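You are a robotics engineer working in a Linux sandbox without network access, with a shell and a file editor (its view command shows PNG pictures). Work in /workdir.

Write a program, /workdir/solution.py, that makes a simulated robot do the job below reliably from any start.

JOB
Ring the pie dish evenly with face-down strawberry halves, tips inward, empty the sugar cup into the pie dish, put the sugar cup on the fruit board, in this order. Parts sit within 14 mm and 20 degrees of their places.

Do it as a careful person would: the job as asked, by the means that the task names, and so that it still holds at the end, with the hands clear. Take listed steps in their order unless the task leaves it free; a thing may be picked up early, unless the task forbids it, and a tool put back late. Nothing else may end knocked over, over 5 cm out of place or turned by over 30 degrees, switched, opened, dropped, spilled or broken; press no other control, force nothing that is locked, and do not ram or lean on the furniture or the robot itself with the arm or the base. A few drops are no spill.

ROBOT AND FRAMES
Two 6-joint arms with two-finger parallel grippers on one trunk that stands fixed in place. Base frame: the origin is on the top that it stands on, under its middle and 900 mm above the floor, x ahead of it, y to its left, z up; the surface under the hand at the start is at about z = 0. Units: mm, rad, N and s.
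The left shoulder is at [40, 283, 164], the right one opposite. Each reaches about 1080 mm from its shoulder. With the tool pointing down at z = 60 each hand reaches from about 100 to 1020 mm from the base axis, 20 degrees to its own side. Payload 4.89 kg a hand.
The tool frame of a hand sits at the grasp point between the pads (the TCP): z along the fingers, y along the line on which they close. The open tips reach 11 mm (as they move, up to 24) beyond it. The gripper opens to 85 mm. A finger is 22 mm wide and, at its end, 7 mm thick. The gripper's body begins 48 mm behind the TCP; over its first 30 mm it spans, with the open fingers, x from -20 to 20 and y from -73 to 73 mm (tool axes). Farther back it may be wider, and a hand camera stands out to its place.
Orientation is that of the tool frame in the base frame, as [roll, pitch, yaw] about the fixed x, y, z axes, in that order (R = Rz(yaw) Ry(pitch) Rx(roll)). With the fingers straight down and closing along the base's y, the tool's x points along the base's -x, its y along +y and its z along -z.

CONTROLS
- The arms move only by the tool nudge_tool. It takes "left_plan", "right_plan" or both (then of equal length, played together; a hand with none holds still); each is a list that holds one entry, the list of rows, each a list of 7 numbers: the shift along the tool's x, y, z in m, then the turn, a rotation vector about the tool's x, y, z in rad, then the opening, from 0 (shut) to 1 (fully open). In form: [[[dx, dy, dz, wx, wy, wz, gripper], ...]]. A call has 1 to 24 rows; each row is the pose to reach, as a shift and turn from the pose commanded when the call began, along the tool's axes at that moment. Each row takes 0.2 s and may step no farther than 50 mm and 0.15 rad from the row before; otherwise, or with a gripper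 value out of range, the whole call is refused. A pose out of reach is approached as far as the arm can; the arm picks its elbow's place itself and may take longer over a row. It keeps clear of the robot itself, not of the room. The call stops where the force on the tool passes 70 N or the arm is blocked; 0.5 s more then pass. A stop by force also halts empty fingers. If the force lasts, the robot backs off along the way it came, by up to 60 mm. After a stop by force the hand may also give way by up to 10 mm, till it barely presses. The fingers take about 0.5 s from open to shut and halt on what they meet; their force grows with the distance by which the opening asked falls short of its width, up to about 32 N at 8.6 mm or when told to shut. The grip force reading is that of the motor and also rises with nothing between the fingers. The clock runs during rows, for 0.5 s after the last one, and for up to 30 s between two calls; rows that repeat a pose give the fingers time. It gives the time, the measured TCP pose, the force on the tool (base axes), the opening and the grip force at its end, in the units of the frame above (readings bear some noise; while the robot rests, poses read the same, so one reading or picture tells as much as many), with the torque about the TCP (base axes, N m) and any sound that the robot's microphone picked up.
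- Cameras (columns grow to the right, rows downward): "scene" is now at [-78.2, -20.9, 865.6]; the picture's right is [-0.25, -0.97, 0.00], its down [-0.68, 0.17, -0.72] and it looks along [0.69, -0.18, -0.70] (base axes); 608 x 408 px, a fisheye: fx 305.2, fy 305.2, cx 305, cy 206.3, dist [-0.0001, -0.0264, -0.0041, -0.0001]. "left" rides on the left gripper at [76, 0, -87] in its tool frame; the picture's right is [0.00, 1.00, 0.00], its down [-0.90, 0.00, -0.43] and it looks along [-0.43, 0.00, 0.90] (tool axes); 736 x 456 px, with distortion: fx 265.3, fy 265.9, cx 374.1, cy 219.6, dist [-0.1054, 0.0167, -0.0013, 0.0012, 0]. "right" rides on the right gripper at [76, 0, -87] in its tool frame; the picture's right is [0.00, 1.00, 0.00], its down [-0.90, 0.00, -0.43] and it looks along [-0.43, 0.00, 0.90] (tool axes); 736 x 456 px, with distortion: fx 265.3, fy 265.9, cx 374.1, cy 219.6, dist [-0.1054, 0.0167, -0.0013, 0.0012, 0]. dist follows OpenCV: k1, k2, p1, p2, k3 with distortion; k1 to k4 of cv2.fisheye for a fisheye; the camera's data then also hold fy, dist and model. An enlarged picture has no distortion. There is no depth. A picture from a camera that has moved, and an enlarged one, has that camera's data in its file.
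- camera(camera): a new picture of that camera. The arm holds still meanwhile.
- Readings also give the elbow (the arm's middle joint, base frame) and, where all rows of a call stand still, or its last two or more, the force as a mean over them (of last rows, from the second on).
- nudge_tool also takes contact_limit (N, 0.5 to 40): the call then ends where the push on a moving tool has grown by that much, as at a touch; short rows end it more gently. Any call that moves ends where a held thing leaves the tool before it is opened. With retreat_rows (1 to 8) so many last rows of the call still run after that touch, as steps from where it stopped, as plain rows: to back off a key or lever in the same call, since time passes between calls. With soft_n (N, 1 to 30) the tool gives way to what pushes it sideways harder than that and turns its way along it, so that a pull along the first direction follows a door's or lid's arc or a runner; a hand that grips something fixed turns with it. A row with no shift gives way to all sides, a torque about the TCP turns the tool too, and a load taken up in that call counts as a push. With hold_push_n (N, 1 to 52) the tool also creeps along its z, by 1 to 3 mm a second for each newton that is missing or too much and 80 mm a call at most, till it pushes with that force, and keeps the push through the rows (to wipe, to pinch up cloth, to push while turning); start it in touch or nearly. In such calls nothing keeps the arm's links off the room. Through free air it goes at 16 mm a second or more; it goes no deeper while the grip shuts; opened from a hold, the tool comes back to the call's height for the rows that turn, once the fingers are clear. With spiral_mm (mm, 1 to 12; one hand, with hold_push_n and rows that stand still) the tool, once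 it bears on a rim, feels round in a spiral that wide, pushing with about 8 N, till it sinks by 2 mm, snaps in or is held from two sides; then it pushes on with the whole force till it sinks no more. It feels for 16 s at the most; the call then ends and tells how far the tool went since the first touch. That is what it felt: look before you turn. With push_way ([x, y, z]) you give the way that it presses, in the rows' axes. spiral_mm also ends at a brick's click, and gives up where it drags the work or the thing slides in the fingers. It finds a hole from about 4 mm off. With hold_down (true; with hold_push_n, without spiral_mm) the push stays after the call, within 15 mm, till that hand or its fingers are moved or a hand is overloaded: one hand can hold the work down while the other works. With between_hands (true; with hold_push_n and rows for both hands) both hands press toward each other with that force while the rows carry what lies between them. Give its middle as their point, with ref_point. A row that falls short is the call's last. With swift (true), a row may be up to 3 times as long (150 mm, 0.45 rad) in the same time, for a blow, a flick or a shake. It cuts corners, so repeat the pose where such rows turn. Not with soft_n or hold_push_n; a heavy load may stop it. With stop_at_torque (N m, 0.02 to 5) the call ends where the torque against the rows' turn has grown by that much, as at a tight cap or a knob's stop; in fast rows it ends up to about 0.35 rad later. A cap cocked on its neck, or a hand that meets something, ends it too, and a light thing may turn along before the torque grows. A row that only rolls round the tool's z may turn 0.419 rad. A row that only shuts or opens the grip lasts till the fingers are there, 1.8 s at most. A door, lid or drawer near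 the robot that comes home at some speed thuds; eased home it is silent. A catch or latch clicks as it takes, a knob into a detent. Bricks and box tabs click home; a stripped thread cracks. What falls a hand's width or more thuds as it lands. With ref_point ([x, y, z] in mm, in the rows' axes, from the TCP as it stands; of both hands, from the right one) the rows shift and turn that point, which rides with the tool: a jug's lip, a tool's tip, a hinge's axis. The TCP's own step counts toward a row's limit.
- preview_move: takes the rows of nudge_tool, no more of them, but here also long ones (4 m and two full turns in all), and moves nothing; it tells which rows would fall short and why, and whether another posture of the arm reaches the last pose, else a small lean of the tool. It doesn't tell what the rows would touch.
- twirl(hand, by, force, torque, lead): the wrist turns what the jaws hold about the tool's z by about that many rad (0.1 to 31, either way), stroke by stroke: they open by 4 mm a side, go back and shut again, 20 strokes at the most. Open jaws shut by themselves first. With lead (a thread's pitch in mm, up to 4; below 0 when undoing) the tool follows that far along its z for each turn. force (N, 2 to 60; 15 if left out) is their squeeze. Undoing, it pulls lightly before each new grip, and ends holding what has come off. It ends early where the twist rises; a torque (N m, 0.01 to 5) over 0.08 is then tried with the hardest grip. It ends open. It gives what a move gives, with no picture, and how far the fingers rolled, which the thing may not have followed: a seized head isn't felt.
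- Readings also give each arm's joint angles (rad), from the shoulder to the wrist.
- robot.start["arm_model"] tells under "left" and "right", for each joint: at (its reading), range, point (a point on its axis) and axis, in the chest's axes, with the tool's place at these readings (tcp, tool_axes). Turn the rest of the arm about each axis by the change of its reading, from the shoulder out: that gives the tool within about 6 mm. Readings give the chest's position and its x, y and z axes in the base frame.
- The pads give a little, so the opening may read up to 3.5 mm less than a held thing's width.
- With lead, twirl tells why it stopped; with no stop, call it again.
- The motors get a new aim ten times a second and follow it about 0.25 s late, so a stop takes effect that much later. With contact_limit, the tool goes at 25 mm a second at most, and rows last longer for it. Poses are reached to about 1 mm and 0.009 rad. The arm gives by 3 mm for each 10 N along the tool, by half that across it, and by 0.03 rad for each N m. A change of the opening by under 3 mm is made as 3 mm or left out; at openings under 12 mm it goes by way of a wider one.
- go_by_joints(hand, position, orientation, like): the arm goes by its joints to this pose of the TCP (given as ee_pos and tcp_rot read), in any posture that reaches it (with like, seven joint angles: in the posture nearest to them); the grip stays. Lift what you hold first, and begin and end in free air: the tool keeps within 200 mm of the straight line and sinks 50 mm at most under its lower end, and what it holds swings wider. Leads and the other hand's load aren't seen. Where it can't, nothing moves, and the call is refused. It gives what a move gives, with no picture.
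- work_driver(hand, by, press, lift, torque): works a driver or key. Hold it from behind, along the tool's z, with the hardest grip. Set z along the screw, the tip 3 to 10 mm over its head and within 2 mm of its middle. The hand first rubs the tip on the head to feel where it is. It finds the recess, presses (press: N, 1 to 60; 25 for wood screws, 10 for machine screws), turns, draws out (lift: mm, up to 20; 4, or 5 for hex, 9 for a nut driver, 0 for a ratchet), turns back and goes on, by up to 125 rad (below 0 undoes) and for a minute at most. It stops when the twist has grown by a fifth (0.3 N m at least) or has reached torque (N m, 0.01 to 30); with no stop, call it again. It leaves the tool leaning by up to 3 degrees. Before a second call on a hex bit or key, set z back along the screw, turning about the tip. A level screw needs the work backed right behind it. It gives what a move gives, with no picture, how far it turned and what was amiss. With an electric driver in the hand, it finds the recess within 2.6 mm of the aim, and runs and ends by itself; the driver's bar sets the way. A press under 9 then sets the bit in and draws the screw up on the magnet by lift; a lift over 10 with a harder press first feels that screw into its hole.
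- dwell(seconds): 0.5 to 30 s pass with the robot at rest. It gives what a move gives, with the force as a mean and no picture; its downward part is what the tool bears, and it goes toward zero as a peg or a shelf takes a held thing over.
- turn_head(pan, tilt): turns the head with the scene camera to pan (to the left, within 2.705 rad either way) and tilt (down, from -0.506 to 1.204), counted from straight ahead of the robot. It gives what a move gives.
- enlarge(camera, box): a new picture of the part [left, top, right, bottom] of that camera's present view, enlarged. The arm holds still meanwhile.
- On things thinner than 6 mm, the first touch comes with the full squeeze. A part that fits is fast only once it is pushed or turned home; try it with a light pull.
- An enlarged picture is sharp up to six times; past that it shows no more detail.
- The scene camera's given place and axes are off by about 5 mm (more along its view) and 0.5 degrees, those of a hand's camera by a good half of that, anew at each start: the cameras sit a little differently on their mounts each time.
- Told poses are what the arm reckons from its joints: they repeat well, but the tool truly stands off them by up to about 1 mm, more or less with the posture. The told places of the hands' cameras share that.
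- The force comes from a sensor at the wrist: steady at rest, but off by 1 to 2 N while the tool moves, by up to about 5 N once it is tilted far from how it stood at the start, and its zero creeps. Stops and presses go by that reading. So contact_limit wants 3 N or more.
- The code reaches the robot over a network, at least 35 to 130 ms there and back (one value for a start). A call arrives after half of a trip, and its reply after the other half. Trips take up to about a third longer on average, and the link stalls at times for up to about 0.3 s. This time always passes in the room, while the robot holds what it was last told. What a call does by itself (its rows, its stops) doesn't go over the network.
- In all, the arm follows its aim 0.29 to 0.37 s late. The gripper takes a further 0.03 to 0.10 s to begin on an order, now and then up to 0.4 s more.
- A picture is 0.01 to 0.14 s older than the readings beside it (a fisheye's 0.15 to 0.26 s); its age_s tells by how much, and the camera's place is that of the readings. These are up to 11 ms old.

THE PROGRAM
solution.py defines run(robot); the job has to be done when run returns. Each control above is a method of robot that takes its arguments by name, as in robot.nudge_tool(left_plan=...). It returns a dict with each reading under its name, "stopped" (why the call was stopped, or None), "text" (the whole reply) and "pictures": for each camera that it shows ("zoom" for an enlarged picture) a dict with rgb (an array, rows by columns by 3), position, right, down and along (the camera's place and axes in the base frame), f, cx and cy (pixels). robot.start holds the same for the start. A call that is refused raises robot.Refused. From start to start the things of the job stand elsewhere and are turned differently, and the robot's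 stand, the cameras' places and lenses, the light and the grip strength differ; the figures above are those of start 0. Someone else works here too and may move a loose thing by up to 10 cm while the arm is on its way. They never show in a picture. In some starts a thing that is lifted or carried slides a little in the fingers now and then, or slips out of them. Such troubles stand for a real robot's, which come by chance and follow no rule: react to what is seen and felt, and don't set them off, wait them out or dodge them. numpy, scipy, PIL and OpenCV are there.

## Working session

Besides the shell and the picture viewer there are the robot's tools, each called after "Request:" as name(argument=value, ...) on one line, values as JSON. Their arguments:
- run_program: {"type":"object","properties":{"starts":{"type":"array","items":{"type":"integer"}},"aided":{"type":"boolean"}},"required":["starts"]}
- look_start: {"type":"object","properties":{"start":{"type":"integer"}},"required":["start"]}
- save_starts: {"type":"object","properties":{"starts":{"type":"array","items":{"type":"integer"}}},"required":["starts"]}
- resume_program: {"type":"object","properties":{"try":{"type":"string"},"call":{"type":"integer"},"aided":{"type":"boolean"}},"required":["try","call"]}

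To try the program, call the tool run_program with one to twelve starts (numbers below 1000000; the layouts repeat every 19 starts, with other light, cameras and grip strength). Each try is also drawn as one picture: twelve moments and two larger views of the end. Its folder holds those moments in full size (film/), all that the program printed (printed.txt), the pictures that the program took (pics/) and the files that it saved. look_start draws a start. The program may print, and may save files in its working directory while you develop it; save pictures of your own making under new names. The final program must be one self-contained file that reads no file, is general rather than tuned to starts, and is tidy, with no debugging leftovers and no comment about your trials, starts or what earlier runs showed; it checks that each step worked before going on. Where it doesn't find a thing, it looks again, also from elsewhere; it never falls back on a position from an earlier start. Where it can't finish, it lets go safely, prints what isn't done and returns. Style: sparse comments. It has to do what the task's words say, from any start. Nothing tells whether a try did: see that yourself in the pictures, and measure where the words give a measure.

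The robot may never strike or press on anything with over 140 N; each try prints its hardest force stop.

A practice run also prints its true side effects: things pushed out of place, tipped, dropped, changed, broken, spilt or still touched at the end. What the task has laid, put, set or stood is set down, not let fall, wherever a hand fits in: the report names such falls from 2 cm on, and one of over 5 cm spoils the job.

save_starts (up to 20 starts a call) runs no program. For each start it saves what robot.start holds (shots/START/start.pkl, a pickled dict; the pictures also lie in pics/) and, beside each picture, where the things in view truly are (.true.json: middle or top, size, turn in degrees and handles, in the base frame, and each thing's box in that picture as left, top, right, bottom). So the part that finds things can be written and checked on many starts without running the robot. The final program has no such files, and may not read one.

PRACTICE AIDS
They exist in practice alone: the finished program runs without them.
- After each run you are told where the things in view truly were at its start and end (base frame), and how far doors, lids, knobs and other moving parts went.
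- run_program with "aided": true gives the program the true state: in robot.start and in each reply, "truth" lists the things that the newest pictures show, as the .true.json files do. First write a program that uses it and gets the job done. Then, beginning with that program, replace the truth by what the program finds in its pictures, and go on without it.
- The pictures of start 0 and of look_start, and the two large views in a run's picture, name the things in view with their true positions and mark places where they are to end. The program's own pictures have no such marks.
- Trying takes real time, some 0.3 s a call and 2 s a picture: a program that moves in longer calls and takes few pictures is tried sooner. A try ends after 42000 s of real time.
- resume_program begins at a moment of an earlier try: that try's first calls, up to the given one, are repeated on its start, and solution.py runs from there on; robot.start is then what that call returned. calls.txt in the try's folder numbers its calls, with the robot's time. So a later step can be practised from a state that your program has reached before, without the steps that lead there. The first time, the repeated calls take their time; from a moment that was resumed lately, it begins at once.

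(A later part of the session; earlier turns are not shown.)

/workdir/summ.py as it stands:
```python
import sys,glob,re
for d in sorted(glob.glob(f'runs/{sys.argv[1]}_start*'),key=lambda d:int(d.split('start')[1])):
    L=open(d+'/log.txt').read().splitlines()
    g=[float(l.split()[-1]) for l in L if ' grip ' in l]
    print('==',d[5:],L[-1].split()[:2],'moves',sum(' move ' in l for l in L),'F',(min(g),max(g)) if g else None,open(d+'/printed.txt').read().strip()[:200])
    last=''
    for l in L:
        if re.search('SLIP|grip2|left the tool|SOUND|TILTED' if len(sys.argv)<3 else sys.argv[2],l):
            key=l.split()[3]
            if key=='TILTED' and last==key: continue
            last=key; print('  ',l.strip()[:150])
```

Request:
run_program(starts=[1,7,9,10,11,12,13,14], aided=true)

```text
start 1: the program ran to its end; ended at 338 s after 218 calls; force stops 0; side effects: none; picture: runs/018_start1/film.png
truly, at the start (base frame, mm): pie dish middle [676.0, -99.0, 20.0], turned -94.0 degrees; strawberry half middle [717.0, 128.0, 21.0], turned 120.0 degrees; strawberry half middle [716.0, 190.0, 21.0], turned -89.0 degrees; strawberry half middle [689.0, 247.0, 21.0], turned 97.0 degrees; strawberry half middle [674.0, 312.0, 21.0], turned 78.0 degrees; strawberry half middle [645.0, 142.0, 21.0], turned -49.0 degrees; strawberry half middle [617.0, 202.0, 21.0], turned 88.0 degrees; strawberry half middle [616.0, 265.0, 21.0], turned -50.0 degrees; sugar cup middle [723.0, -282.0, 17.0], turned -25.0 degrees; fruit board middle [663.0, 211.0, 6.0], turned 103.0 degrees; strawberry top middle [459.0, 281.0, 21.0], turned -116.0 degrees; strawberry top middle [484.0, 281.0, 13.0], turned -98.0 degrees; strawberry top middle [446.0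, 309.0, 10.0], turned -96.0 degrees; strawberry top middle [421.0, 279.0, 11.0], turned -111.0 degrees; clamshell lid middle [415.0, 296.0, 13.0], turned to 180.0 degrees (shut 0.0, open 180.0); strawberry top middle [473.0, 337.0, 10.0], turned -101.0 degrees
truly, at the end (base frame, mm): pie dish middle [676.0, -99.0, 20.0], turned -94.0 degrees; strawberry half middle [658.0, -50.0, 14.0], turned -161.0 degrees; strawberry half middle [624.0, -83.0, 14.0], turned -109.0 degrees; strawberry half middle [728.0, -94.0, 14.0], turned 97.0 degrees; strawberry half middle [713.0, -136.0, 14.0], turned 46.0 degrees; strawberry half middle [671.0, -153.0, 14.0], turned -4.0 degrees; strawberry half middle [704.0, -55.0, 14.0], turned 151.0 degrees; strawberry half middle [629.0, -127.0, 14.0], turned -55.0 degrees; sugar cup middle [661.0, 212.0, 29.0], turned -10.0 degrees; fruit board middle [663.0, 211.0, 6.0], turned 103.0 degrees; strawberry middle [442.0, 453.0, 14.0], turned -71.0 degrees; strawberry middle [390.0, 445.0, 14.0], turned -74.0 degrees; strawberry clamshell middle [395.0, 421.0, 19.0], turned -81.0 degrees; strawberry middle [448.0, 406.0, 15.0], turned 76.0 degrees; strawberry middle [404.0, 400.0, 15.0], turned -106.0 degrees; kitchen scale tare button middle [564.0, -515.0, 19.0], slid to -0.0 (shut 0.0, open 2.0)
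truly, parts that move: clamshell lid turns from 0 (shut) to 180 (open) degrees: 180 at the start, 180 to 180 on the way, 180 at the end; kitchen scale tare button slides from 0 (shut) to 2 (open) mm: -0 at the start, -0 to -0 on the way, -0 at the end

start 7: the program ran to its end; ended at 463 s after 349 calls; force stops 0; side effects: none; picture: runs/018_start7/film.png
truly, at the start (base frame, mm): pie dish middle [645.0, -116.0, 20.0], turned 24.0 degrees; strawberry half middle [631.0, 168.0, 21.0], turned 98.0 degrees; strawberry half middle [653.0, 226.0, 21.0], turned -111.0 degrees; strawberry half middle [650.0, 289.0, 21.0], turned 75.0 degrees; strawberry half middle [660.0, 354.0, 21.0], turned 56.0 degrees; strawberry half middle [569.0, 208.0, 21.0], turned -71.0 degrees; strawberry half middle [567.0, 274.0, 21.0], turned 66.0 degrees; strawberry half middle [589.0, 333.0, 21.0], turned -72.0 degrees; sugar cup middle [555.0, -313.0, 17.0], turned -112.0 degrees; fruit board middle [612.0, 265.0, 6.0], turned 81.0 degrees; strawberry top middle [409.0, 281.0, 21.0], turned -116.0 degrees; strawberry top middle [434.0, 281.0, 13.0], turned -98.0 degrees; strawberry slice middle [335.0, 2.0, 70.0], turned -155.0 degrees; strawberry slice middle [333.0, -23.0, 54.0], turned -47.0 degrees; strawberry slice middle [316.0, -28.0, 55.0], turned -32.0 degrees; strawberry slice middle [343.0, -6.0, 48.0], turned -38.0 degrees
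truly, at the end (base frame, mm): pie dish middle [634.0, -87.0, 20.0], turned 18.0 degrees; strawberry half middle [663.0, -36.0, 14.0], turned 161.0 degrees; strawberry half middle [627.0, 16.0, 9.0], turned -92.0 degrees; strawberry half middle [650.0, 289.0, 21.0], turned 75.0 degrees; strawberry half middle [660.0, 354.0, 21.0], turned 56.0 degrees; strawberry half middle [616.0, -29.0, 14.0], turned 7.0 degrees; strawberry half middle [567.0, 274.0, 21.0], turned 66.0 degrees; strawberry half middle [589.0, 333.0, 21.0], turned -72.0 degrees; sugar cup middle [555.0, -313.0, 17.0], turned -112.0 degrees; fruit board middle [612.0, 265.0, 6.0], turned 81.0 degrees; scraps tub lid middle [599.0, 700.0, 135.0], turned to -0.0 degrees (shut 0.0, open 108.0); kitchen scale tare button middle [514.0, -515.0, 19.0], slid to -0.0 (shut 0.0, open 2.0); strawberry middle [392.0, 453.0, 14.0], turned -71.0 degrees; strawberry middle [398.0, 406.0, 15.0], turned 76.0 degrees; strawberry middle [340.0, 445.0, 14.0], turned -74.0 degrees; strawberry clamshell middle [345.0, 421.0, 19.0], turned -81.0 degrees
truly, parts that move: kitchen scale tare button slides from 0 (shut) to 2 (open) mm: -0 at the start, -0 to -0 on the way, -0 at the end; scraps tub lid turns from 0 (shut) to 108 (open) degrees: -0 at the start, -0 to -0 on the way, -0 at the end; clamshell lid turns from 0 (shut) to 180 (open) degrees: 180 at the start, 180 to 180 on the way, 180 at the end
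Not done from this step on: ring the pie dish with the halves (the halves would not stay in their places)

start 9: the program ran to its end; ended at 365 s after 236 calls; force stops 0; side effects: none; picture: runs/018_start9/film.png
truly, at the start (base frame, mm): pie dish middle [668.0, -72.0, 20.0], turned -89.0 degrees; strawberry half middle [660.0, 108.0, 21.0], turned 86.0 degrees; strawberry half middle [694.0, 159.0, 21.0], turned -123.0 degrees; strawberry half middle [704.0, 222.0, 21.0], turned 62.0 degrees; strawberry half middle [729.0, 283.0, 21.0], turned 43.0 degrees; strawberry half middle [608.0, 160.0, 21.0], turned -83.0 degrees; strawberry half middle [620.0, 225.0, 21.0], turned 54.0 degrees; strawberry half middle [654.0, 278.0, 21.0], turned -85.0 degrees; sugar cup middle [624.0, -265.0, 17.0], turned -41.0 degrees; fruit board middle [662.0, 206.0, 6.0], turned 69.0 degrees; strawberry slice middle [394.0, 66.0, 60.0], turned 86.0 degrees; sugar dish middle [435.0, -335.0, 23.0], turned -90.0 degrees; strawberry slice middle [385.0, 52.0, 70.0], turned -155.0 degrees; tablespoon middle [405.0, 154.0, 28.0], turned -178.0 degrees; strawberry top middle [459.0, 331.0, 21.0], turned -116.0 degrees; strawberry slice middle [387.0, 68.0, 55.0], turned 4.0 degrees
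truly, at the end (base frame, mm): pie dish middle [668.0, -72.0, 20.0], turned -89.0 degrees; strawberry half middle [691.0, -26.0, 14.0], turned 155.0 degrees; strawberry half middle [644.0, -28.0, 14.0], turned -154.0 degrees; strawberry half middle [719.0, -60.0, 14.0], turned 105.0 degrees; strawberry half middle [669.0, -123.0, 14.0], turned 1.0 degrees; strawberry half middle [627.0, -106.0, 14.0], turned -50.0 degrees; strawberry half middle [708.0, -104.0, 14.0], turned 54.0 degrees; strawberry half middle [615.0, -62.0, 14.0], turned -101.0 degrees; sugar cup middle [660.0, 209.0, 29.0], turned -25.0 degrees; fruit board middle [662.0, 206.0, 6.0], turned 69.0 degrees; strawberry middle [442.0, 503.0, 14.0], turned -71.0 degrees; strawberry middle [390.0, 495.0, 14.0], turned -74.0 degrees; strawberry middle [448.0, 456.0, 15.0], turned 76.0 degrees; strawberry clamshell middle [395.0, 471.0, 19.0], turned -81.0 degrees; strawberry middle [404.0, 450.0, 15.0], turned -106.0 degrees; strawberry middle [339.0, 483.0, 15.0], turned 131.0 degrees
truly, parts that move: kitchen scale tare button slides from 0 (shut) to 2 (open) mm: -0 at the start, -0 to -0 on the way, -0 at the end; clamshell lid turns from 0 (shut) to 180 (open) degrees: 180 at the start, 180 to 180 on the way, 180 at the end

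start 10: the program ran to its end; ended at 327 s after 219 calls; force stops 0; side effects: none; picture: runs/018_start10/film.png
truly, at the start (base frame, mm): pie dish middle [675.0, -209.0, 20.0], turned -95.0 degrees; strawberry half middle [683.0, -23.0, 21.0], turned 104.0 degrees; strawberry half middle [699.0, 37.0, 21.0], turned -105.0 degrees; strawberry half middle [689.0, 99.0, 21.0], turned 81.0 degrees; strawberry half middle [693.0, 166.0, 21.0], turned 62.0 degrees; strawberry half middle [617.0, 11.0, 21.0], turned -65.0 degrees; strawberry half middle [608.0, 76.0, 21.0], turned 72.0 degrees; strawberry half middle [624.0, 137.0, 21.0], turned -66.0 degrees; sugar cup middle [657.0, -377.0, 17.0], turned 128.0 degrees; fruit board middle [654.0, 72.0, 6.0], turned 87.0 degrees; strawberry top middle [459.0, 231.0, 21.0], turned -116.0 degrees; strawberry top middle [484.0, 231.0, 13.0], turned -98.0 degrees; strawberry top middle [446.0, 259.0, 10.0], turned -96.0 degrees; strawberry top middle [421.0, 229.0, 11.0], turned -111.0 degrees; strawberry top middle [473.0, 287.0, 10.0], turned -101.0 degrees; clamshell lid middle [415.0, 246.0, 13.0], turned to 180.0 degrees (shut 0.0, open 180.0)
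truly, at the end (base frame, mm): pie dish middle [675.0, -209.0, 20.0], turned -95.0 degrees; strawberry half middle [725.0, -195.0, 14.0], turned 109.0 degrees; strawberry half middle [649.0, -163.0, 14.0], turned -151.0 degrees; strawberry half middle [694.0, -159.0, 14.0], turned 159.0 degrees; strawberry half middle [678.0, -260.0, 14.0], turned 5.0 degrees; strawberry half middle [635.0, -245.0, 14.0], turned -47.0 degrees; strawberry half middle [719.0, -240.0, 14.0], turned 56.0 degrees; strawberry half middle [623.0, -200.0, 14.0], turned -99.0 degrees; sugar cup middle [656.0, 72.0, 29.0], turned 124.0 degrees; fruit board middle [654.0, 72.0, 6.0], turned 87.0 degrees; scraps tub lid middle [649.0, 650.0, 135.0], turned to -0.0 degrees (shut 0.0, open 108.0); sugar dish middle [435.0, -435.0, 23.0], turned -90.0 degrees; strawberry middle [442.0, 403.0, 14.0], turned -71.0 degrees; kitchen scale tare button middle [564.0, -565.0, 19.0], slid to -0.0 (shut 0.0, open 2.0); strawberry middle [390.0, 395.0, 14.0], turned -74.0 degrees; strawberry clamshell middle [395.0, 371.0, 19.0], turned -81.0 degrees
truly, parts that move: clamshell lid turns from 0 (shut) to 180 (open) degrees: 180 at the start, 180 to 180 on the way, 180 at the end; scraps tub lid turns from 0 (shut) to 108 (open) degrees: -0 at the start, -0 to -0 on the way, -0 at the end; kitchen scale tare button slides from 0 (shut) to 2 (open) mm: -0 at the start, -0 to -0 on the way, -0 at the end

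start 11: the program ran to its end; ended at 304 s after 199 calls; force stops 0; side effects: none; picture: runs/018_start11/film.png
truly, at the start (base frame, mm): pie dish middle [675.0, -81.0, 20.0], turned 88.0 degrees; strawberry half middle [667.0, 91.0, 21.0], turned 91.0 degrees; strawberry half middle [696.0, 145.0, 21.0], turned -118.0 degrees; strawberry half middle [700.0, 208.0, 21.0], turned 68.0 degrees; strawberry half middle [719.0, 272.0, 21.0], turned 49.0 degrees; strawberry half middle [611.0, 138.0, 21.0], turned -78.0 degrees; strawberry half middle [616.0, 204.0, 21.0], turned 59.0 degrees; strawberry half middle [645.0, 259.0, 21.0], turned -79.0 degrees; sugar cup middle [550.0, -236.0, 17.0], turned 117.0 degrees; fruit board middle [660.0, 189.0, 6.0], turned 74.0 degrees; strawberry top middle [459.0, 331.0, 21.0], turned -116.0 degrees; sugar dish middle [435.0, -335.0, 23.0], turned -90.0 degrees; strawberry top middle [484.0, 331.0, 13.0], turned -98.0 degrees; strawberry slice middle [383.0, 27.0, 54.0], turned -47.0 degrees; strawberry slice middle [385.0, 52.0, 70.0], turned -155.0 degrees; strawberry slice middle [366.0, 22.0, 55.0], turned -32.0 degrees
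truly, at the end (base frame, mm): pie dish middle [675.0, -81.0, 20.0], turned 88.0 degrees; strawberry half middle [686.0, -29.0, 14.0], turned 168.0 degrees; strawberry half middle [642.0, -41.0, 14.0], turned -142.0 degrees; strawberry half middle [722.0, -57.0, 14.0], turned 121.0 degrees; strawberry half middle [689.0, -132.0, 14.0], turned 16.0 degrees; strawberry half middle [643.0, -124.0, 14.0], turned -36.0 degrees; strawberry half middle [724.0, -102.0, 14.0], turned 67.0 degrees; strawberry half middle [622.0, -83.0, 14.0], turned -87.0 degrees; sugar cup middle [660.0, 191.0, 29.0], turned 131.0 degrees; fruit board middle [660.0, 189.0, 6.0], turned 74.0 degrees; strawberry middle [447.0, 456.0, 15.0], turned 76.0 degrees; kitchen scale tare button middle [564.0, -465.0, 19.0], slid to -0.0 (shut 0.0, open 2.0); strawberry top middle [413.0, 380.0, 11.0], turned -90.0 degrees; funnel cake middle [354.0, -610.0, 15.0]; strawberry top middle [473.0, 388.0, 10.0], turned -101.0 degrees; strawberry top middle [446.0, 360.0, 10.0], turned -96.0 degrees
truly, parts that move: kitchen scale tare button slides from 0 (shut) to 2 (open) mm: -0 at the start, -0 to -0 on the way, -0 at the end; clamshell lid turns from 0 (shut) to 180 (open) degrees: 180 at the start, 180 to 180 on the way, 180 at the end

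start 12: the program ran to its end; ended at 426 s after 245 calls; force stops 0; side effects: none; picture: runs/018_start12/film.png
truly, at the start (base frame, mm): pie dish middle [657.0, -204.0, 20.0], turned -108.0 degrees; strawberry half middle [685.0, 87.0, 21.0], turned 105.0 degrees; strawberry half middle [700.0, 147.0, 21.0], turned -104.0 degrees; strawberry half middle [689.0, 210.0, 21.0], turned 81.0 degrees; strawberry half middle [692.0, 276.0, 21.0], turned 63.0 degrees; strawberry half middle [619.0, 120.0, 21.0], turned -64.0 degrees; strawberry half middle [608.0, 185.0, 21.0], turned 73.0 degrees; strawberry half middle [623.0, 246.0, 21.0], turned -65.0 degrees; sugar cup middle [616.0, -376.0, 17.0], turned -10.0 degrees; fruit board middle [655.0, 181.0, 6.0], turned 88.0 degrees; strawberry top middle [459.0, 231.0, 21.0], turned -116.0 degrees; strawberry top middle [484.0, 231.0, 13.0], turned -98.0 degrees; strawberry top middle [421.0, 229.0, 11.0], turned -111.0 degrees; strawberry top middle [446.0, 259.0, 10.0], turned -96.0 degrees; clamshell lid middle [415.0, 246.0, 13.0], turned to 180.0 degrees (shut 0.0, open 180.0); strawberry top middle [473.0, 287.0, 10.0], turned -101.0 degrees
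truly, at the end (base frame, mm): pie dish middle [663.0, -208.0, 20.0], turned -114.0 degrees; strawberry half middle [714.0, -226.0, 14.0], turned 70.0 degrees; strawberry half middle [623.0, -171.0, 14.0], turned -133.0 degrees; strawberry half middle [668.0, -156.0, 14.0], turned 176.0 degrees; strawberry half middle [708.0, -178.0, 14.0], turned 124.0 degrees; strawberry half middle [610.0, -214.0, 14.0], turned -82.0 degrees; strawberry half middle [681.0, -260.0, 14.0], turned 21.0 degrees; strawberry half middle [635.0, -254.0, 14.0], turned -31.0 degrees; sugar cup middle [654.0, 181.0, 29.0], turned 4.0 degrees; fruit board middle [655.0, 181.0, 6.0], turned 88.0 degrees; scraps tub lid middle [649.0, 650.0, 135.0], turned to -0.0 degrees (shut 0.0, open 108.0); sugar dish middle [435.0, -435.0, 23.0], turned -90.0 degrees; strawberry middle [442.0, 403.0, 14.0], turned -71.0 degrees; strawberry middle [390.0, 395.0, 14.0], turned -74.0 degrees; kitchen scale tare button middle [564.0, -565.0, 19.0], slid to -0.0 (shut 0.0, open 2.0); strawberry clamshell middle [395.0, 371.0, 19.0], turned -81.0 degrees
truly, parts that move: clamshell lid turns from 0 (shut) to 180 (open) degrees: 180 at the start, 180 to 180 on the way, 180 at the end; scraps tub lid turns from 0 (shut) to 108 (open) degrees: -0 at the start, -0 to -0 on the way, -0 at the end; kitchen scale tare button slides from 0 (shut) to 2 (open) mm: -0 at the start, -0 to -0 on the way, -0 at the end

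start 13: the program ran to its end; ended at 329 s after 214 calls; force stops 0; side effects: none; picture: runs/018_start13/film.png
truly, at the start (base frame, mm): pie dish middle [667.0, -147.0, 20.0], turned 4.0 degrees; strawberry half middle [706.0, 141.0, 21.0], turned 106.0 degrees; strawberry half middle [720.0, 201.0, 21.0], turned -103.0 degrees; strawberry half middle [708.0, 263.0, 21.0], turned 82.0 degrees; strawberry half middle [710.0, 330.0, 21.0], turned 63.0 degrees; strawberry half middle [639.0, 173.0, 21.0], turned -63.0 degrees; strawberry half middle [628.0, 238.0, 21.0], turned 74.0 degrees; strawberry half middle [642.0, 299.0, 21.0], turned -65.0 degrees; sugar cup middle [607.0, -356.0, 17.0], turned 125.0 degrees; fruit board middle [674.0, 235.0, 6.0], turned 89.0 degrees; strawberry slice middle [385.0, -148.0, 70.0], turned -155.0 degrees; strawberry slice middle [394.0, -134.0, 60.0], turned 86.0 degrees; strawberry slice middle [387.0, -131.0, 55.0], turned 4.0 degrees; strawberry slice middle [372.0, -155.0, 60.0], turned 126.0 degrees; strawberry slice middle [393.0, -156.0, 48.0], turned -38.0 degrees; strawberry slice middle [383.0, -173.0, 54.0], turned -47.0 degrees
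truly, at the end (base frame, mm): pie dish middle [667.0, -147.0, 20.0], turned 4.0 degrees; strawberry half middle [707.0, -114.0, 14.0], turned 129.0 degrees; strawberry half middle [624.0, -113.0, 14.0], turned -129.0 degrees; strawberry half middle [665.0, -94.0, 14.0], turned -180.0 degrees; strawberry half middle [687.0, -193.0, 14.0], turned 26.0 degrees; strawberry half middle [644.0, -195.0, 14.0], turned -24.0 degrees; strawberry half middle [718.0, -159.0, 14.0], turned 79.0 degrees; strawberry half middle [616.0, -158.0, 14.0], turned -77.0 degrees; sugar cup middle [674.0, 236.0, 29.0], turned 139.0 degrees; fruit board middle [674.0, 235.0, 6.0], turned 89.0 degrees; scraps tub lid middle [649.0, 550.0, 135.0], turned to -0.0 degrees (shut 0.0, open 108.0); sugar dish middle [435.0, -535.0, 23.0], turned -90.0 degrees; scraps tub middle [650.0, 550.0, 64.0], turned -90.0 degrees; tea towel middle [345.0, 552.0, 3.0], its own corners [[178.0, 666.0, 1.0], [180.0, 661.0, 3.0], [187.0, 662.0, 4.0], [191.0, 662.0, 6.0]], 27% lying open; teaspoon middle [265.0, -550.0, 7.0], turned -15.0 degrees; kitchen scale tare button middle [564.0, -665.0, 19.0], slid to -0.0 (shut 0.0, open 2.0)
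truly, parts that move: scraps tub lid turns from 0 (shut) to 108 (open) degrees: -0 at the start, -0 to -0 on the way, -0 at the end; kitchen scale tare button slides from 0 (shut) to 2 (open) mm: -0 at the start, -0 to -0 on the way, -0 at the end; scraps tub handle turns from -138 (shut) to 138 (open) degrees: -138 at the start, -138 to -138 on the way, -138 at the end; clamshell lid turns from 0 (shut) to 180 (open) degrees: 180 at the start, 180 to 180 on the way, 180 at the end

start 14: the program ran to its end; ended at 778 s after 589 calls; force stops 0; side effects: none; picture: runs/018_start14/film.png
truly, at the start (base frame, mm): pie dish middle [655.0, -242.0, 20.0], turned -89.0 degrees; strawberry half middle [666.0, 18.0, 21.0], turned 88.0 degrees; strawberry half middle [698.0, 71.0, 21.0], turned -121.0 degrees; strawberry half middle [705.0, 134.0, 21.0], turned 65.0 degrees; strawberry half middle [727.0, 196.0, 21.0], turned 46.0 degrees; strawberry half middle [612.0, 68.0, 21.0], turned -81.0 degrees; strawberry half middle [621.0, 134.0, 21.0], turned 56.0 degrees; strawberry half middle [653.0, 188.0, 21.0], turned -82.0 degrees; sugar cup middle [551.0, -416.0, 17.0], turned -169.0 degrees; fruit board middle [664.0, 117.0, 6.0], turned 71.0 degrees; strawberry top middle [484.0, 181.0, 13.0], turned -98.0 degrees; strawberry top middle [459.0, 181.0, 21.0], turned -116.0 degrees; strawberry top middle [473.0, 237.0, 10.0], turned -101.0 degrees; strawberry top middle [446.0, 209.0, 10.0], turned -96.0 degrees; strawberry slice middle [385.0, -98.0, 70.0], turned -155.0 degrees; strawberry top middle [421.0, 179.0, 11.0], turned -111.0 degrees
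truly, at the end (base frame, mm): pie dish middle [655.0, -242.0, 20.0], turned -89.0 degrees; strawberry half middle [706.0, -236.0, 14.0], turned 97.0 degrees; strawberry half middle [639.0, -191.0, 14.0], turned -159.0 degrees; strawberry half middle [643.0, -236.0, 14.0], turned -21.0 degrees; strawberry half middle [727.0, 196.0, 21.0], turned 46.0 degrees; strawberry half middle [609.0, -270.0, 14.0], turned -57.0 degrees; strawberry half middle [693.0, -281.0, 14.0], turned 47.0 degrees; strawberry half middle [605.0, -223.0, 14.0], turned -108.0 degrees; sugar cup middle [551.0, -416.0, 17.0], turned -169.0 degrees; fruit board middle [664.0, 117.0, 6.0], turned 71.0 degrees; scraps tub lid middle [649.0, 600.0, 135.0], turned to -0.0 degrees (shut 0.0, open 108.0); sugar dish middle [435.0, -485.0, 23.0], turned -90.0 degrees; kitchen scale tare button middle [564.0, -615.0, 19.0], slid to -0.0 (shut 0.0, open 2.0); strawberry middle [442.0, 353.0, 14.0], turned -71.0 degrees; scraps tub middle [650.0, 600.0, 64.0], turned -90.0 degrees; tea towel middle [345.0, 602.0, 3.0], its own corners [[178.0, 716.0, 1.0], [180.0, 711.0, 3.0], [187.0, 712.0, 4.0], [192.0, 712.0, 6.0]], 27% lying open
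truly, parts that move: clamshell lid turns from 0 (shut) to 180 (open) degrees: 180 at the start, 180 to 180 on the way, 180 at the end; scraps tub lid turns from 0 (shut) to 108 (open) degrees: -0 at the start, -0 to -0 on the way, -0 at the end; kitchen scale tare button slides from 0 (shut) to 2 (open) mm: -0 at the start, -0 to -0 on the way, -0 at the end
Not done from this step on: ring the pie dish with the halves (the halves would not stay in their places)
```

```bash
cd /workdir && python3 summ.py 018
```

```text
== 018_start1 ['333.0', 'c217'] moves 10 F (9.9, 12.8) 
   177.7 c124 p28 stopped [ 623.8 -131.1   35.4] stopped in row 6 (left hand): the held thing left the tool; the commanded pose is now the measured one
   179.0 c125 p28 SLIPPED [ 623.6 -131.    70.9]
== 018_start7 ['454.3', 'c344'] moves 34 F (5.7, 9.6) Not done from this step on: ring the pie dish with the halves (the halves would not stay in their places)
   115.0 c69 p16 stopped [609.4 -49.4  70.5] stopped in row 11 (left hand): the held thing left the tool; the commanded pose is now the measured one
   115.0 c69 p16 SLIPPED [609.4 -49.4  70.5]
   388.5 c287 p69 stopped [608.9 -45.5  71.3] stopped in row 3 (left hand): the held thing left the tool; the commanded pose is now the measured one
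   388.5 c287 p69 SLIPPED [608.9 -45.5  71.3]
== 018_start9 ['359.9', 'c235'] moves 10 F (6.7, 8.1) 
   194.9 c133 p28 stopped [717.1 173.4  71.4] stopped in row 4 (left hand): the held thing left the tool; the commanded pose is now the measured one
   194.9 c133 p28 SLIPPED [717.1 173.4  71.4]
   242.7 c167 p34 stopped [625.2  84.   71.6] stopped in row 8 (left hand): the held thing left the tool; the commanded pose is now the measured one
   242.7 c167 p34 SLIPPED [625.2  84.   71.6]
== 018_start10 ['322.4', 'c218'] moves 9 F (6.5, 7.8) 
   116.7 c74 p19 stopped [609.8   7.3  71.9] stopped in row 3 (right hand): the held thing left the tool; the commanded pose is now the measured one
   116.7 c74 p19 SLIPPED [609.8   7.3  71.9]
== 018_start11 ['298.3', 'c198'] moves 7 F (9.6, 12.4) 
== 018_start12 ['420.2', 'c244'] moves 11 F (7.0, 11.1) 
   266.3 c163 p33 stopped [700.9 122.1  71. ] stopped in row 6 (left hand): the held thing left the tool; the commanded pose is now the measured one
   266.3 c163 p33 SLIPPED [700.9 122.1  71. ]
== 018_start13 ['324.6', 'c213'] moves 8 F (9.7, 10.3) 
   158.4 c107 p22 stopped [690.9  83.6  71.7] stopped in row 8 (left hand): the held thing left the tool; the commanded pose is now the measured one
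   158.4 c107 p22 SLIPPED [690.9  83.6  71.7]
== 018_start14 ['768.8', 'c581'] moves 34 F (4.2, 9.7) Not done from this step on: ring the pie dish with the halves (the halves would not stay in their places)
   105.0 c64 p19 stopped [659.8 -55.1  71.4] stopped in row 4 (right hand): the held thing left the tool; the commanded pose is now the measured one
   105.0 c64 p19 SLIPPED [659.8 -55.1  71.4]
   201.3 c136 p31 stopped [689.1 -26.4  71.4] stopped in row 6 (right hand): the held thing left the tool; the commanded pose is now the measured one
   201.3 c136 p31 SLIPPED [689.1 -26.4  71.4]
   223.9 c151 p34 stopped [ 646.  -300.9   71.7] stopped in row 12 (right hand): the held thing left the tool; the commanded pose is now the measured one
   223.9 c151 p34 SLIPPED [ 646.  -300.9   71.7]
   235.4 c162 p36 stopped [ 647.7 -249.7   70.7] stopped in row 3 (right hand): the held thing left the tool; the commanded pose is now the measured one
   235.4 c162 p36 SLIPPED [ 647.7 -249.7   70.7]
   367.0 c248 p60 stopped [615.8 -74.1  70.4] stopped in row 10 (right hand): the held thing left the tool; the commanded pose is now the measured one
   367.0 c248 p60 SLIPPED [615.8 -74.1  70.4]
```

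```bash
cd /workdir && for s in 1 9 10 11 12 13 14; do echo "== $s"; grep -E " grip | held |laid|SLIPPED| touch " runs/018_start$s/log.txt | head -48 | awk '{ if($4=="touch") printf "\n%s t%s ", $2, $5; else if($4=="grip") {t0=$1; printf "g %s/%s ", $5,$6} else if($4=="held") printf "| +%.1fs %s/%s %s%s%s %s ", $1-t0,$5,$6,$7,$8,$9,$NF; else if($4=="laid") printf "| laid %s/%s", $5,$6; else printf "| +%.1fs SLIP", $1-t0 }'; echo; done
```

```text
== 1

c26 t-0.2 g 34.0/12.6 | +4.2s 34.0/12.4 (([0.2-0.6] 0.65)) | laid 0.2/12.9
c46 t-0.4 g 34.0/10.1 | +4.0s 34.0/10.4 (([0.10.4]-0.706 0.937)) | laid 0.6/11.0
c71 t-0.3 g 33.6/9.9 | +3.8s 33.6/9.7 (([-0.3-0.3]-0.367 0.556)) | laid 0.8/9.7
c98 t-0.4 g 34.0/12.8 | +3.8s 34.0/13.3 (([0.30.7]-0.644 0.807)) | laid 0.2/13.1
c117 t-0.4 g 33.6/10.5 | +4.8s 33.6/11.2 (([0.1-0.2] 0.51)) | +8.7s SLIP| laid 6.3/0.1| +10.0s SLIP
c148 t-0.6 g 34.0/12.4 | +4.4s 34.0/12.0 (([0.70.3]0.881 0.766)) | laid 0.5/12.4
c167 t-0.5 g 34.0/11.2 | +5.2s 34.0/11.1 (([0.-0.] 0.424)) | laid 0.6/10.7
== 9

c26 t-0.6 g 33.9/8.1 | +4.2s 33.9/7.6 (([0.50.5]1.4 0.478)) | laid 0.3/8.4
c45 t-0.7 g 34.6/7.1 | +3.5s 34.6/7.3 (([0.20.8]2.1 0.715)) | laid 1.0/6.7
c65 t-0.5 g 33.9/6.7 | +4.1s 33.9/6.5 (([0.50.4]1.3 0.63)) | laid 1.3/5.9
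c91 t-0.7 g 34.6/7.5 | +3.7s 34.6/7.3 (([0.1-0.1] 0.741)) | laid 0.5/7.4
c110 t-0.6 g 34.6/8.0 | +4.5s 34.6/7.1 (([0.4-0.1] 0.708)) | laid 1.1/7.0
c129 t-0.6 g 34.6/7.3 | +2.8s SLIP| +2.8s SLIP
c144 t-0.5 g 33.9/7.0 | +4.7s 33.9/6.5 (([0.1-0. 0.859)) | laid 0.7/6.9
c163 t-0.6 g 34.6/7.9 | +3.6s SLIP| +3.6s SLIP
c178 t-0.7 g 34.6/7.5 | +3.7s 34.6/7.7 (([0.1.4]0.994 0.904)) | laid 0.4/6.9
== 10

c33 t-0.4 g 34.4/7.1 | +3.2s 34.4/7.3 (([0.70.2]-0.562 0.425)) | laid 1.4/7.4
c52 t-0.3 g 34.4/7.8 | +3.4s 34.4/7.8 (([0.9-1.2] 0.724)) | laid 0.5/7.7
c71 t-0.3 g 34.0/7.1 | +1.5s SLIP| +1.5s SLIP
c93 t-0.4 g 34.4/7.6 | +3.8s 34.4/7.2 (([-0.7-0.6]-3.3 0.555)) | laid 0.5/7.3
c112 t-0.2 g 34.4/7.4 | +4.4s 34.4/7.3 (([-1.1-0.3]1.1 0.502)) | laid 0.2/8.0
c131 t-0.4 g 34.4/6.8 | +4.2s 34.4/7.7 (([-0.4-1.1]-1.3 0.851)) | laid 0.4/7.0
c150 t-0.3 g 34.0/6.5 | +4.3s 34.0/7.0 (([-1.10.5]-0.619 0.578)) | laid 1.3/7.3
c169 t-0.3 g 34.4/7.0 | +5.1s 34.4/7.2 (([-0.3-0.7]-0.866 0.758)) | laid 0.9/6.6
== 11

c26 t-0.2 g 34.1/12.4 | +4.1s 34.1/11.9 (([0.60.2]-0.405 0.583)) | laid 0/12.3
c46 t-0.3 g 34.1/12.2 | +3.7s 34.1/12.0 (([-0.10.6]0.495 0.624)) | laid 0.7/12.3
c65 t-0.2 g 34.1/9.7 | +3.5s 34.1/9.3 (([-0.41.] 0.666)) | laid -0.1/9.2
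c84 t-0.3 g 34.1/10.1 | +3.8s 34.1/9.8 (([-0.6-0.5]-2.9 0.718)) | laid 0.5/10.0
c103 t-0.3 g 34.1/12.2 | +4.3s 34.1/11.4 (([-0.30.] 0.6)) | laid 0.5/11.7
c122 t-0.4 g 34.1/11.5 | +4.3s 34.1/11.8 (([-0.30.6]0.728 0.402)) | laid 0.2/12.2
c141 t-0.2 g 34.1/9.6 | +4.8s 34.1/9.7 (([-0.30.5]-1.3 0.74)) | laid 0.4/9.9
== 12

c27 t-0.8 g 34.0/10.7 | +4.6s 34.0/10.9 (([-0.20.2]0.134 0.708)) | laid 0.7/10.5
c53 t0.4 g 34.0/9.0 | +4.4s 34.0/9.4 (([-1.40.8]1.0 0.438)) | laid 0.9/8.9
c73 t0.5 g 34.0/11.1 | +4.3s 34.0/10.2 (([0.90.7]-0.49 0.573)) | laid 0.3/10.6
c92 t0.5 g 34.0/10.3 | +5.1s 34.0/10.8 (([0.21.3]0.272 0.687)) | laid 0.9/10.4
c112 t-0.8 g 34.0/9.1 | +4.9s 34.0/8.9 (([0.-0.1] 1.0)) | laid 0.9/8.8
c132 t-0.6 g 34.0/7.0 | +5.5s 34.0/7.3 (([-0.10.3]1.1 0.45)) | laid 0.7/7.4
c159 t-0.7 g 34.0/8.1 | +3.1s SLIP| +3.1s SLIP
c176 t26.0 
c194 t-0.5 g 34.0/8.7 | +4.8s 34.0/8.8 (([-1.1-0.4]-0.652 0.537)) | laid 1.0/8.7
== 13

c26 t0 g 34.0/10.3 | +3.8s 34.0/10.5 (([-0.5-0.2]0.205 0.548)) | laid 3.55e-15/10.6
c46 t0.1 g 34.0/9.8 | +4.6s 34.0/9.9 (([-0.3-0.4]-0.0455 0.709)) | laid 0.9/10.2
c65 t-0.1 g 34.0/9.7 | +4.2s 34.0/9.0 (([0.1-0.2] 0.592)) | laid 0.2/9.3
c84 t-0.2 g 34.4/9.7 | +5.2s 34.4/9.7 (([-0.20.1]1.4 0.697)) | laid 0.3/10.4
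c103 t-0.1 g 34.4/9.7 | +3.5s SLIP| +3.5s SLIP
c118 t-0.2 g 34.4/9.8 | +3.7s 34.4/9.3 (([0.3-0.4] 1.1)) | laid 0.6/9.8
c137 t-0.1 g 34.4/10.3 | +4.7s 34.4/10.1 (([0.50.] 0.799)) | laid 0.3/10.3
c156 t-0.1 g 34.4/10.1 | +5.6s 34.4/10.6 (([0.5-0.3] 0.846)) | laid 1.2/10.1
== 14

c33 t-0.2 g 34.1/9.7 | +3.8s 34.1/9.9 (([0.60.4]0.783 0.512)) | laid 0.1/9.8
c60 t0 g 34.1/7.7 | +2.6s SLIP| +2.6s SLIP
c75 t-0.3 g 34.5/9.3 | +3.4s 34.5/8.8 (([-0.11.] 0.813)) | laid -0.3/8.9
c94 t-0.2 g 34.1/8.3 | +4.9s 34.1/7.8 (([0.40.1]-0.121 0.577)) | laid 0.5/7.8
c113 t-0.1 g 34.1/8.6 | +4.3s 34.1/7.7 (([-0.0.1]-1.5 0.36)) | laid 0.1/7.4
c132 t-0.2 g 34.1/8.7 | +2.9s SLIP| +2.9s SLIP
c147 t0 g 34.1/8.1 | +4.3s SLIP| +4.3s SLIP
c159 t2.6 g 32.8/4.2 | +1.5s SLIP| +1.5s SLIP
c181 t-0.2 g 34.5/8.7 | +2.2s 34.5/8.4 (([0.3-0.7] 0.627)) | laid 1.1/9.0
c214 t1.9 g 33.1/4.3 | +2.3s 33.1/4.3 (([-0.71.6]-0.888 0.44)) | laid 1.7/4.8
c244 t0 g 34.1/7.1 | +3.7s SLIP| +3.7s SLIP
c269 t-0.4 g 34.1/6.7 | +3.6s 34.1/7.0 (([0.2-0.3] 0.626)) | laid 0.5/6.3
```

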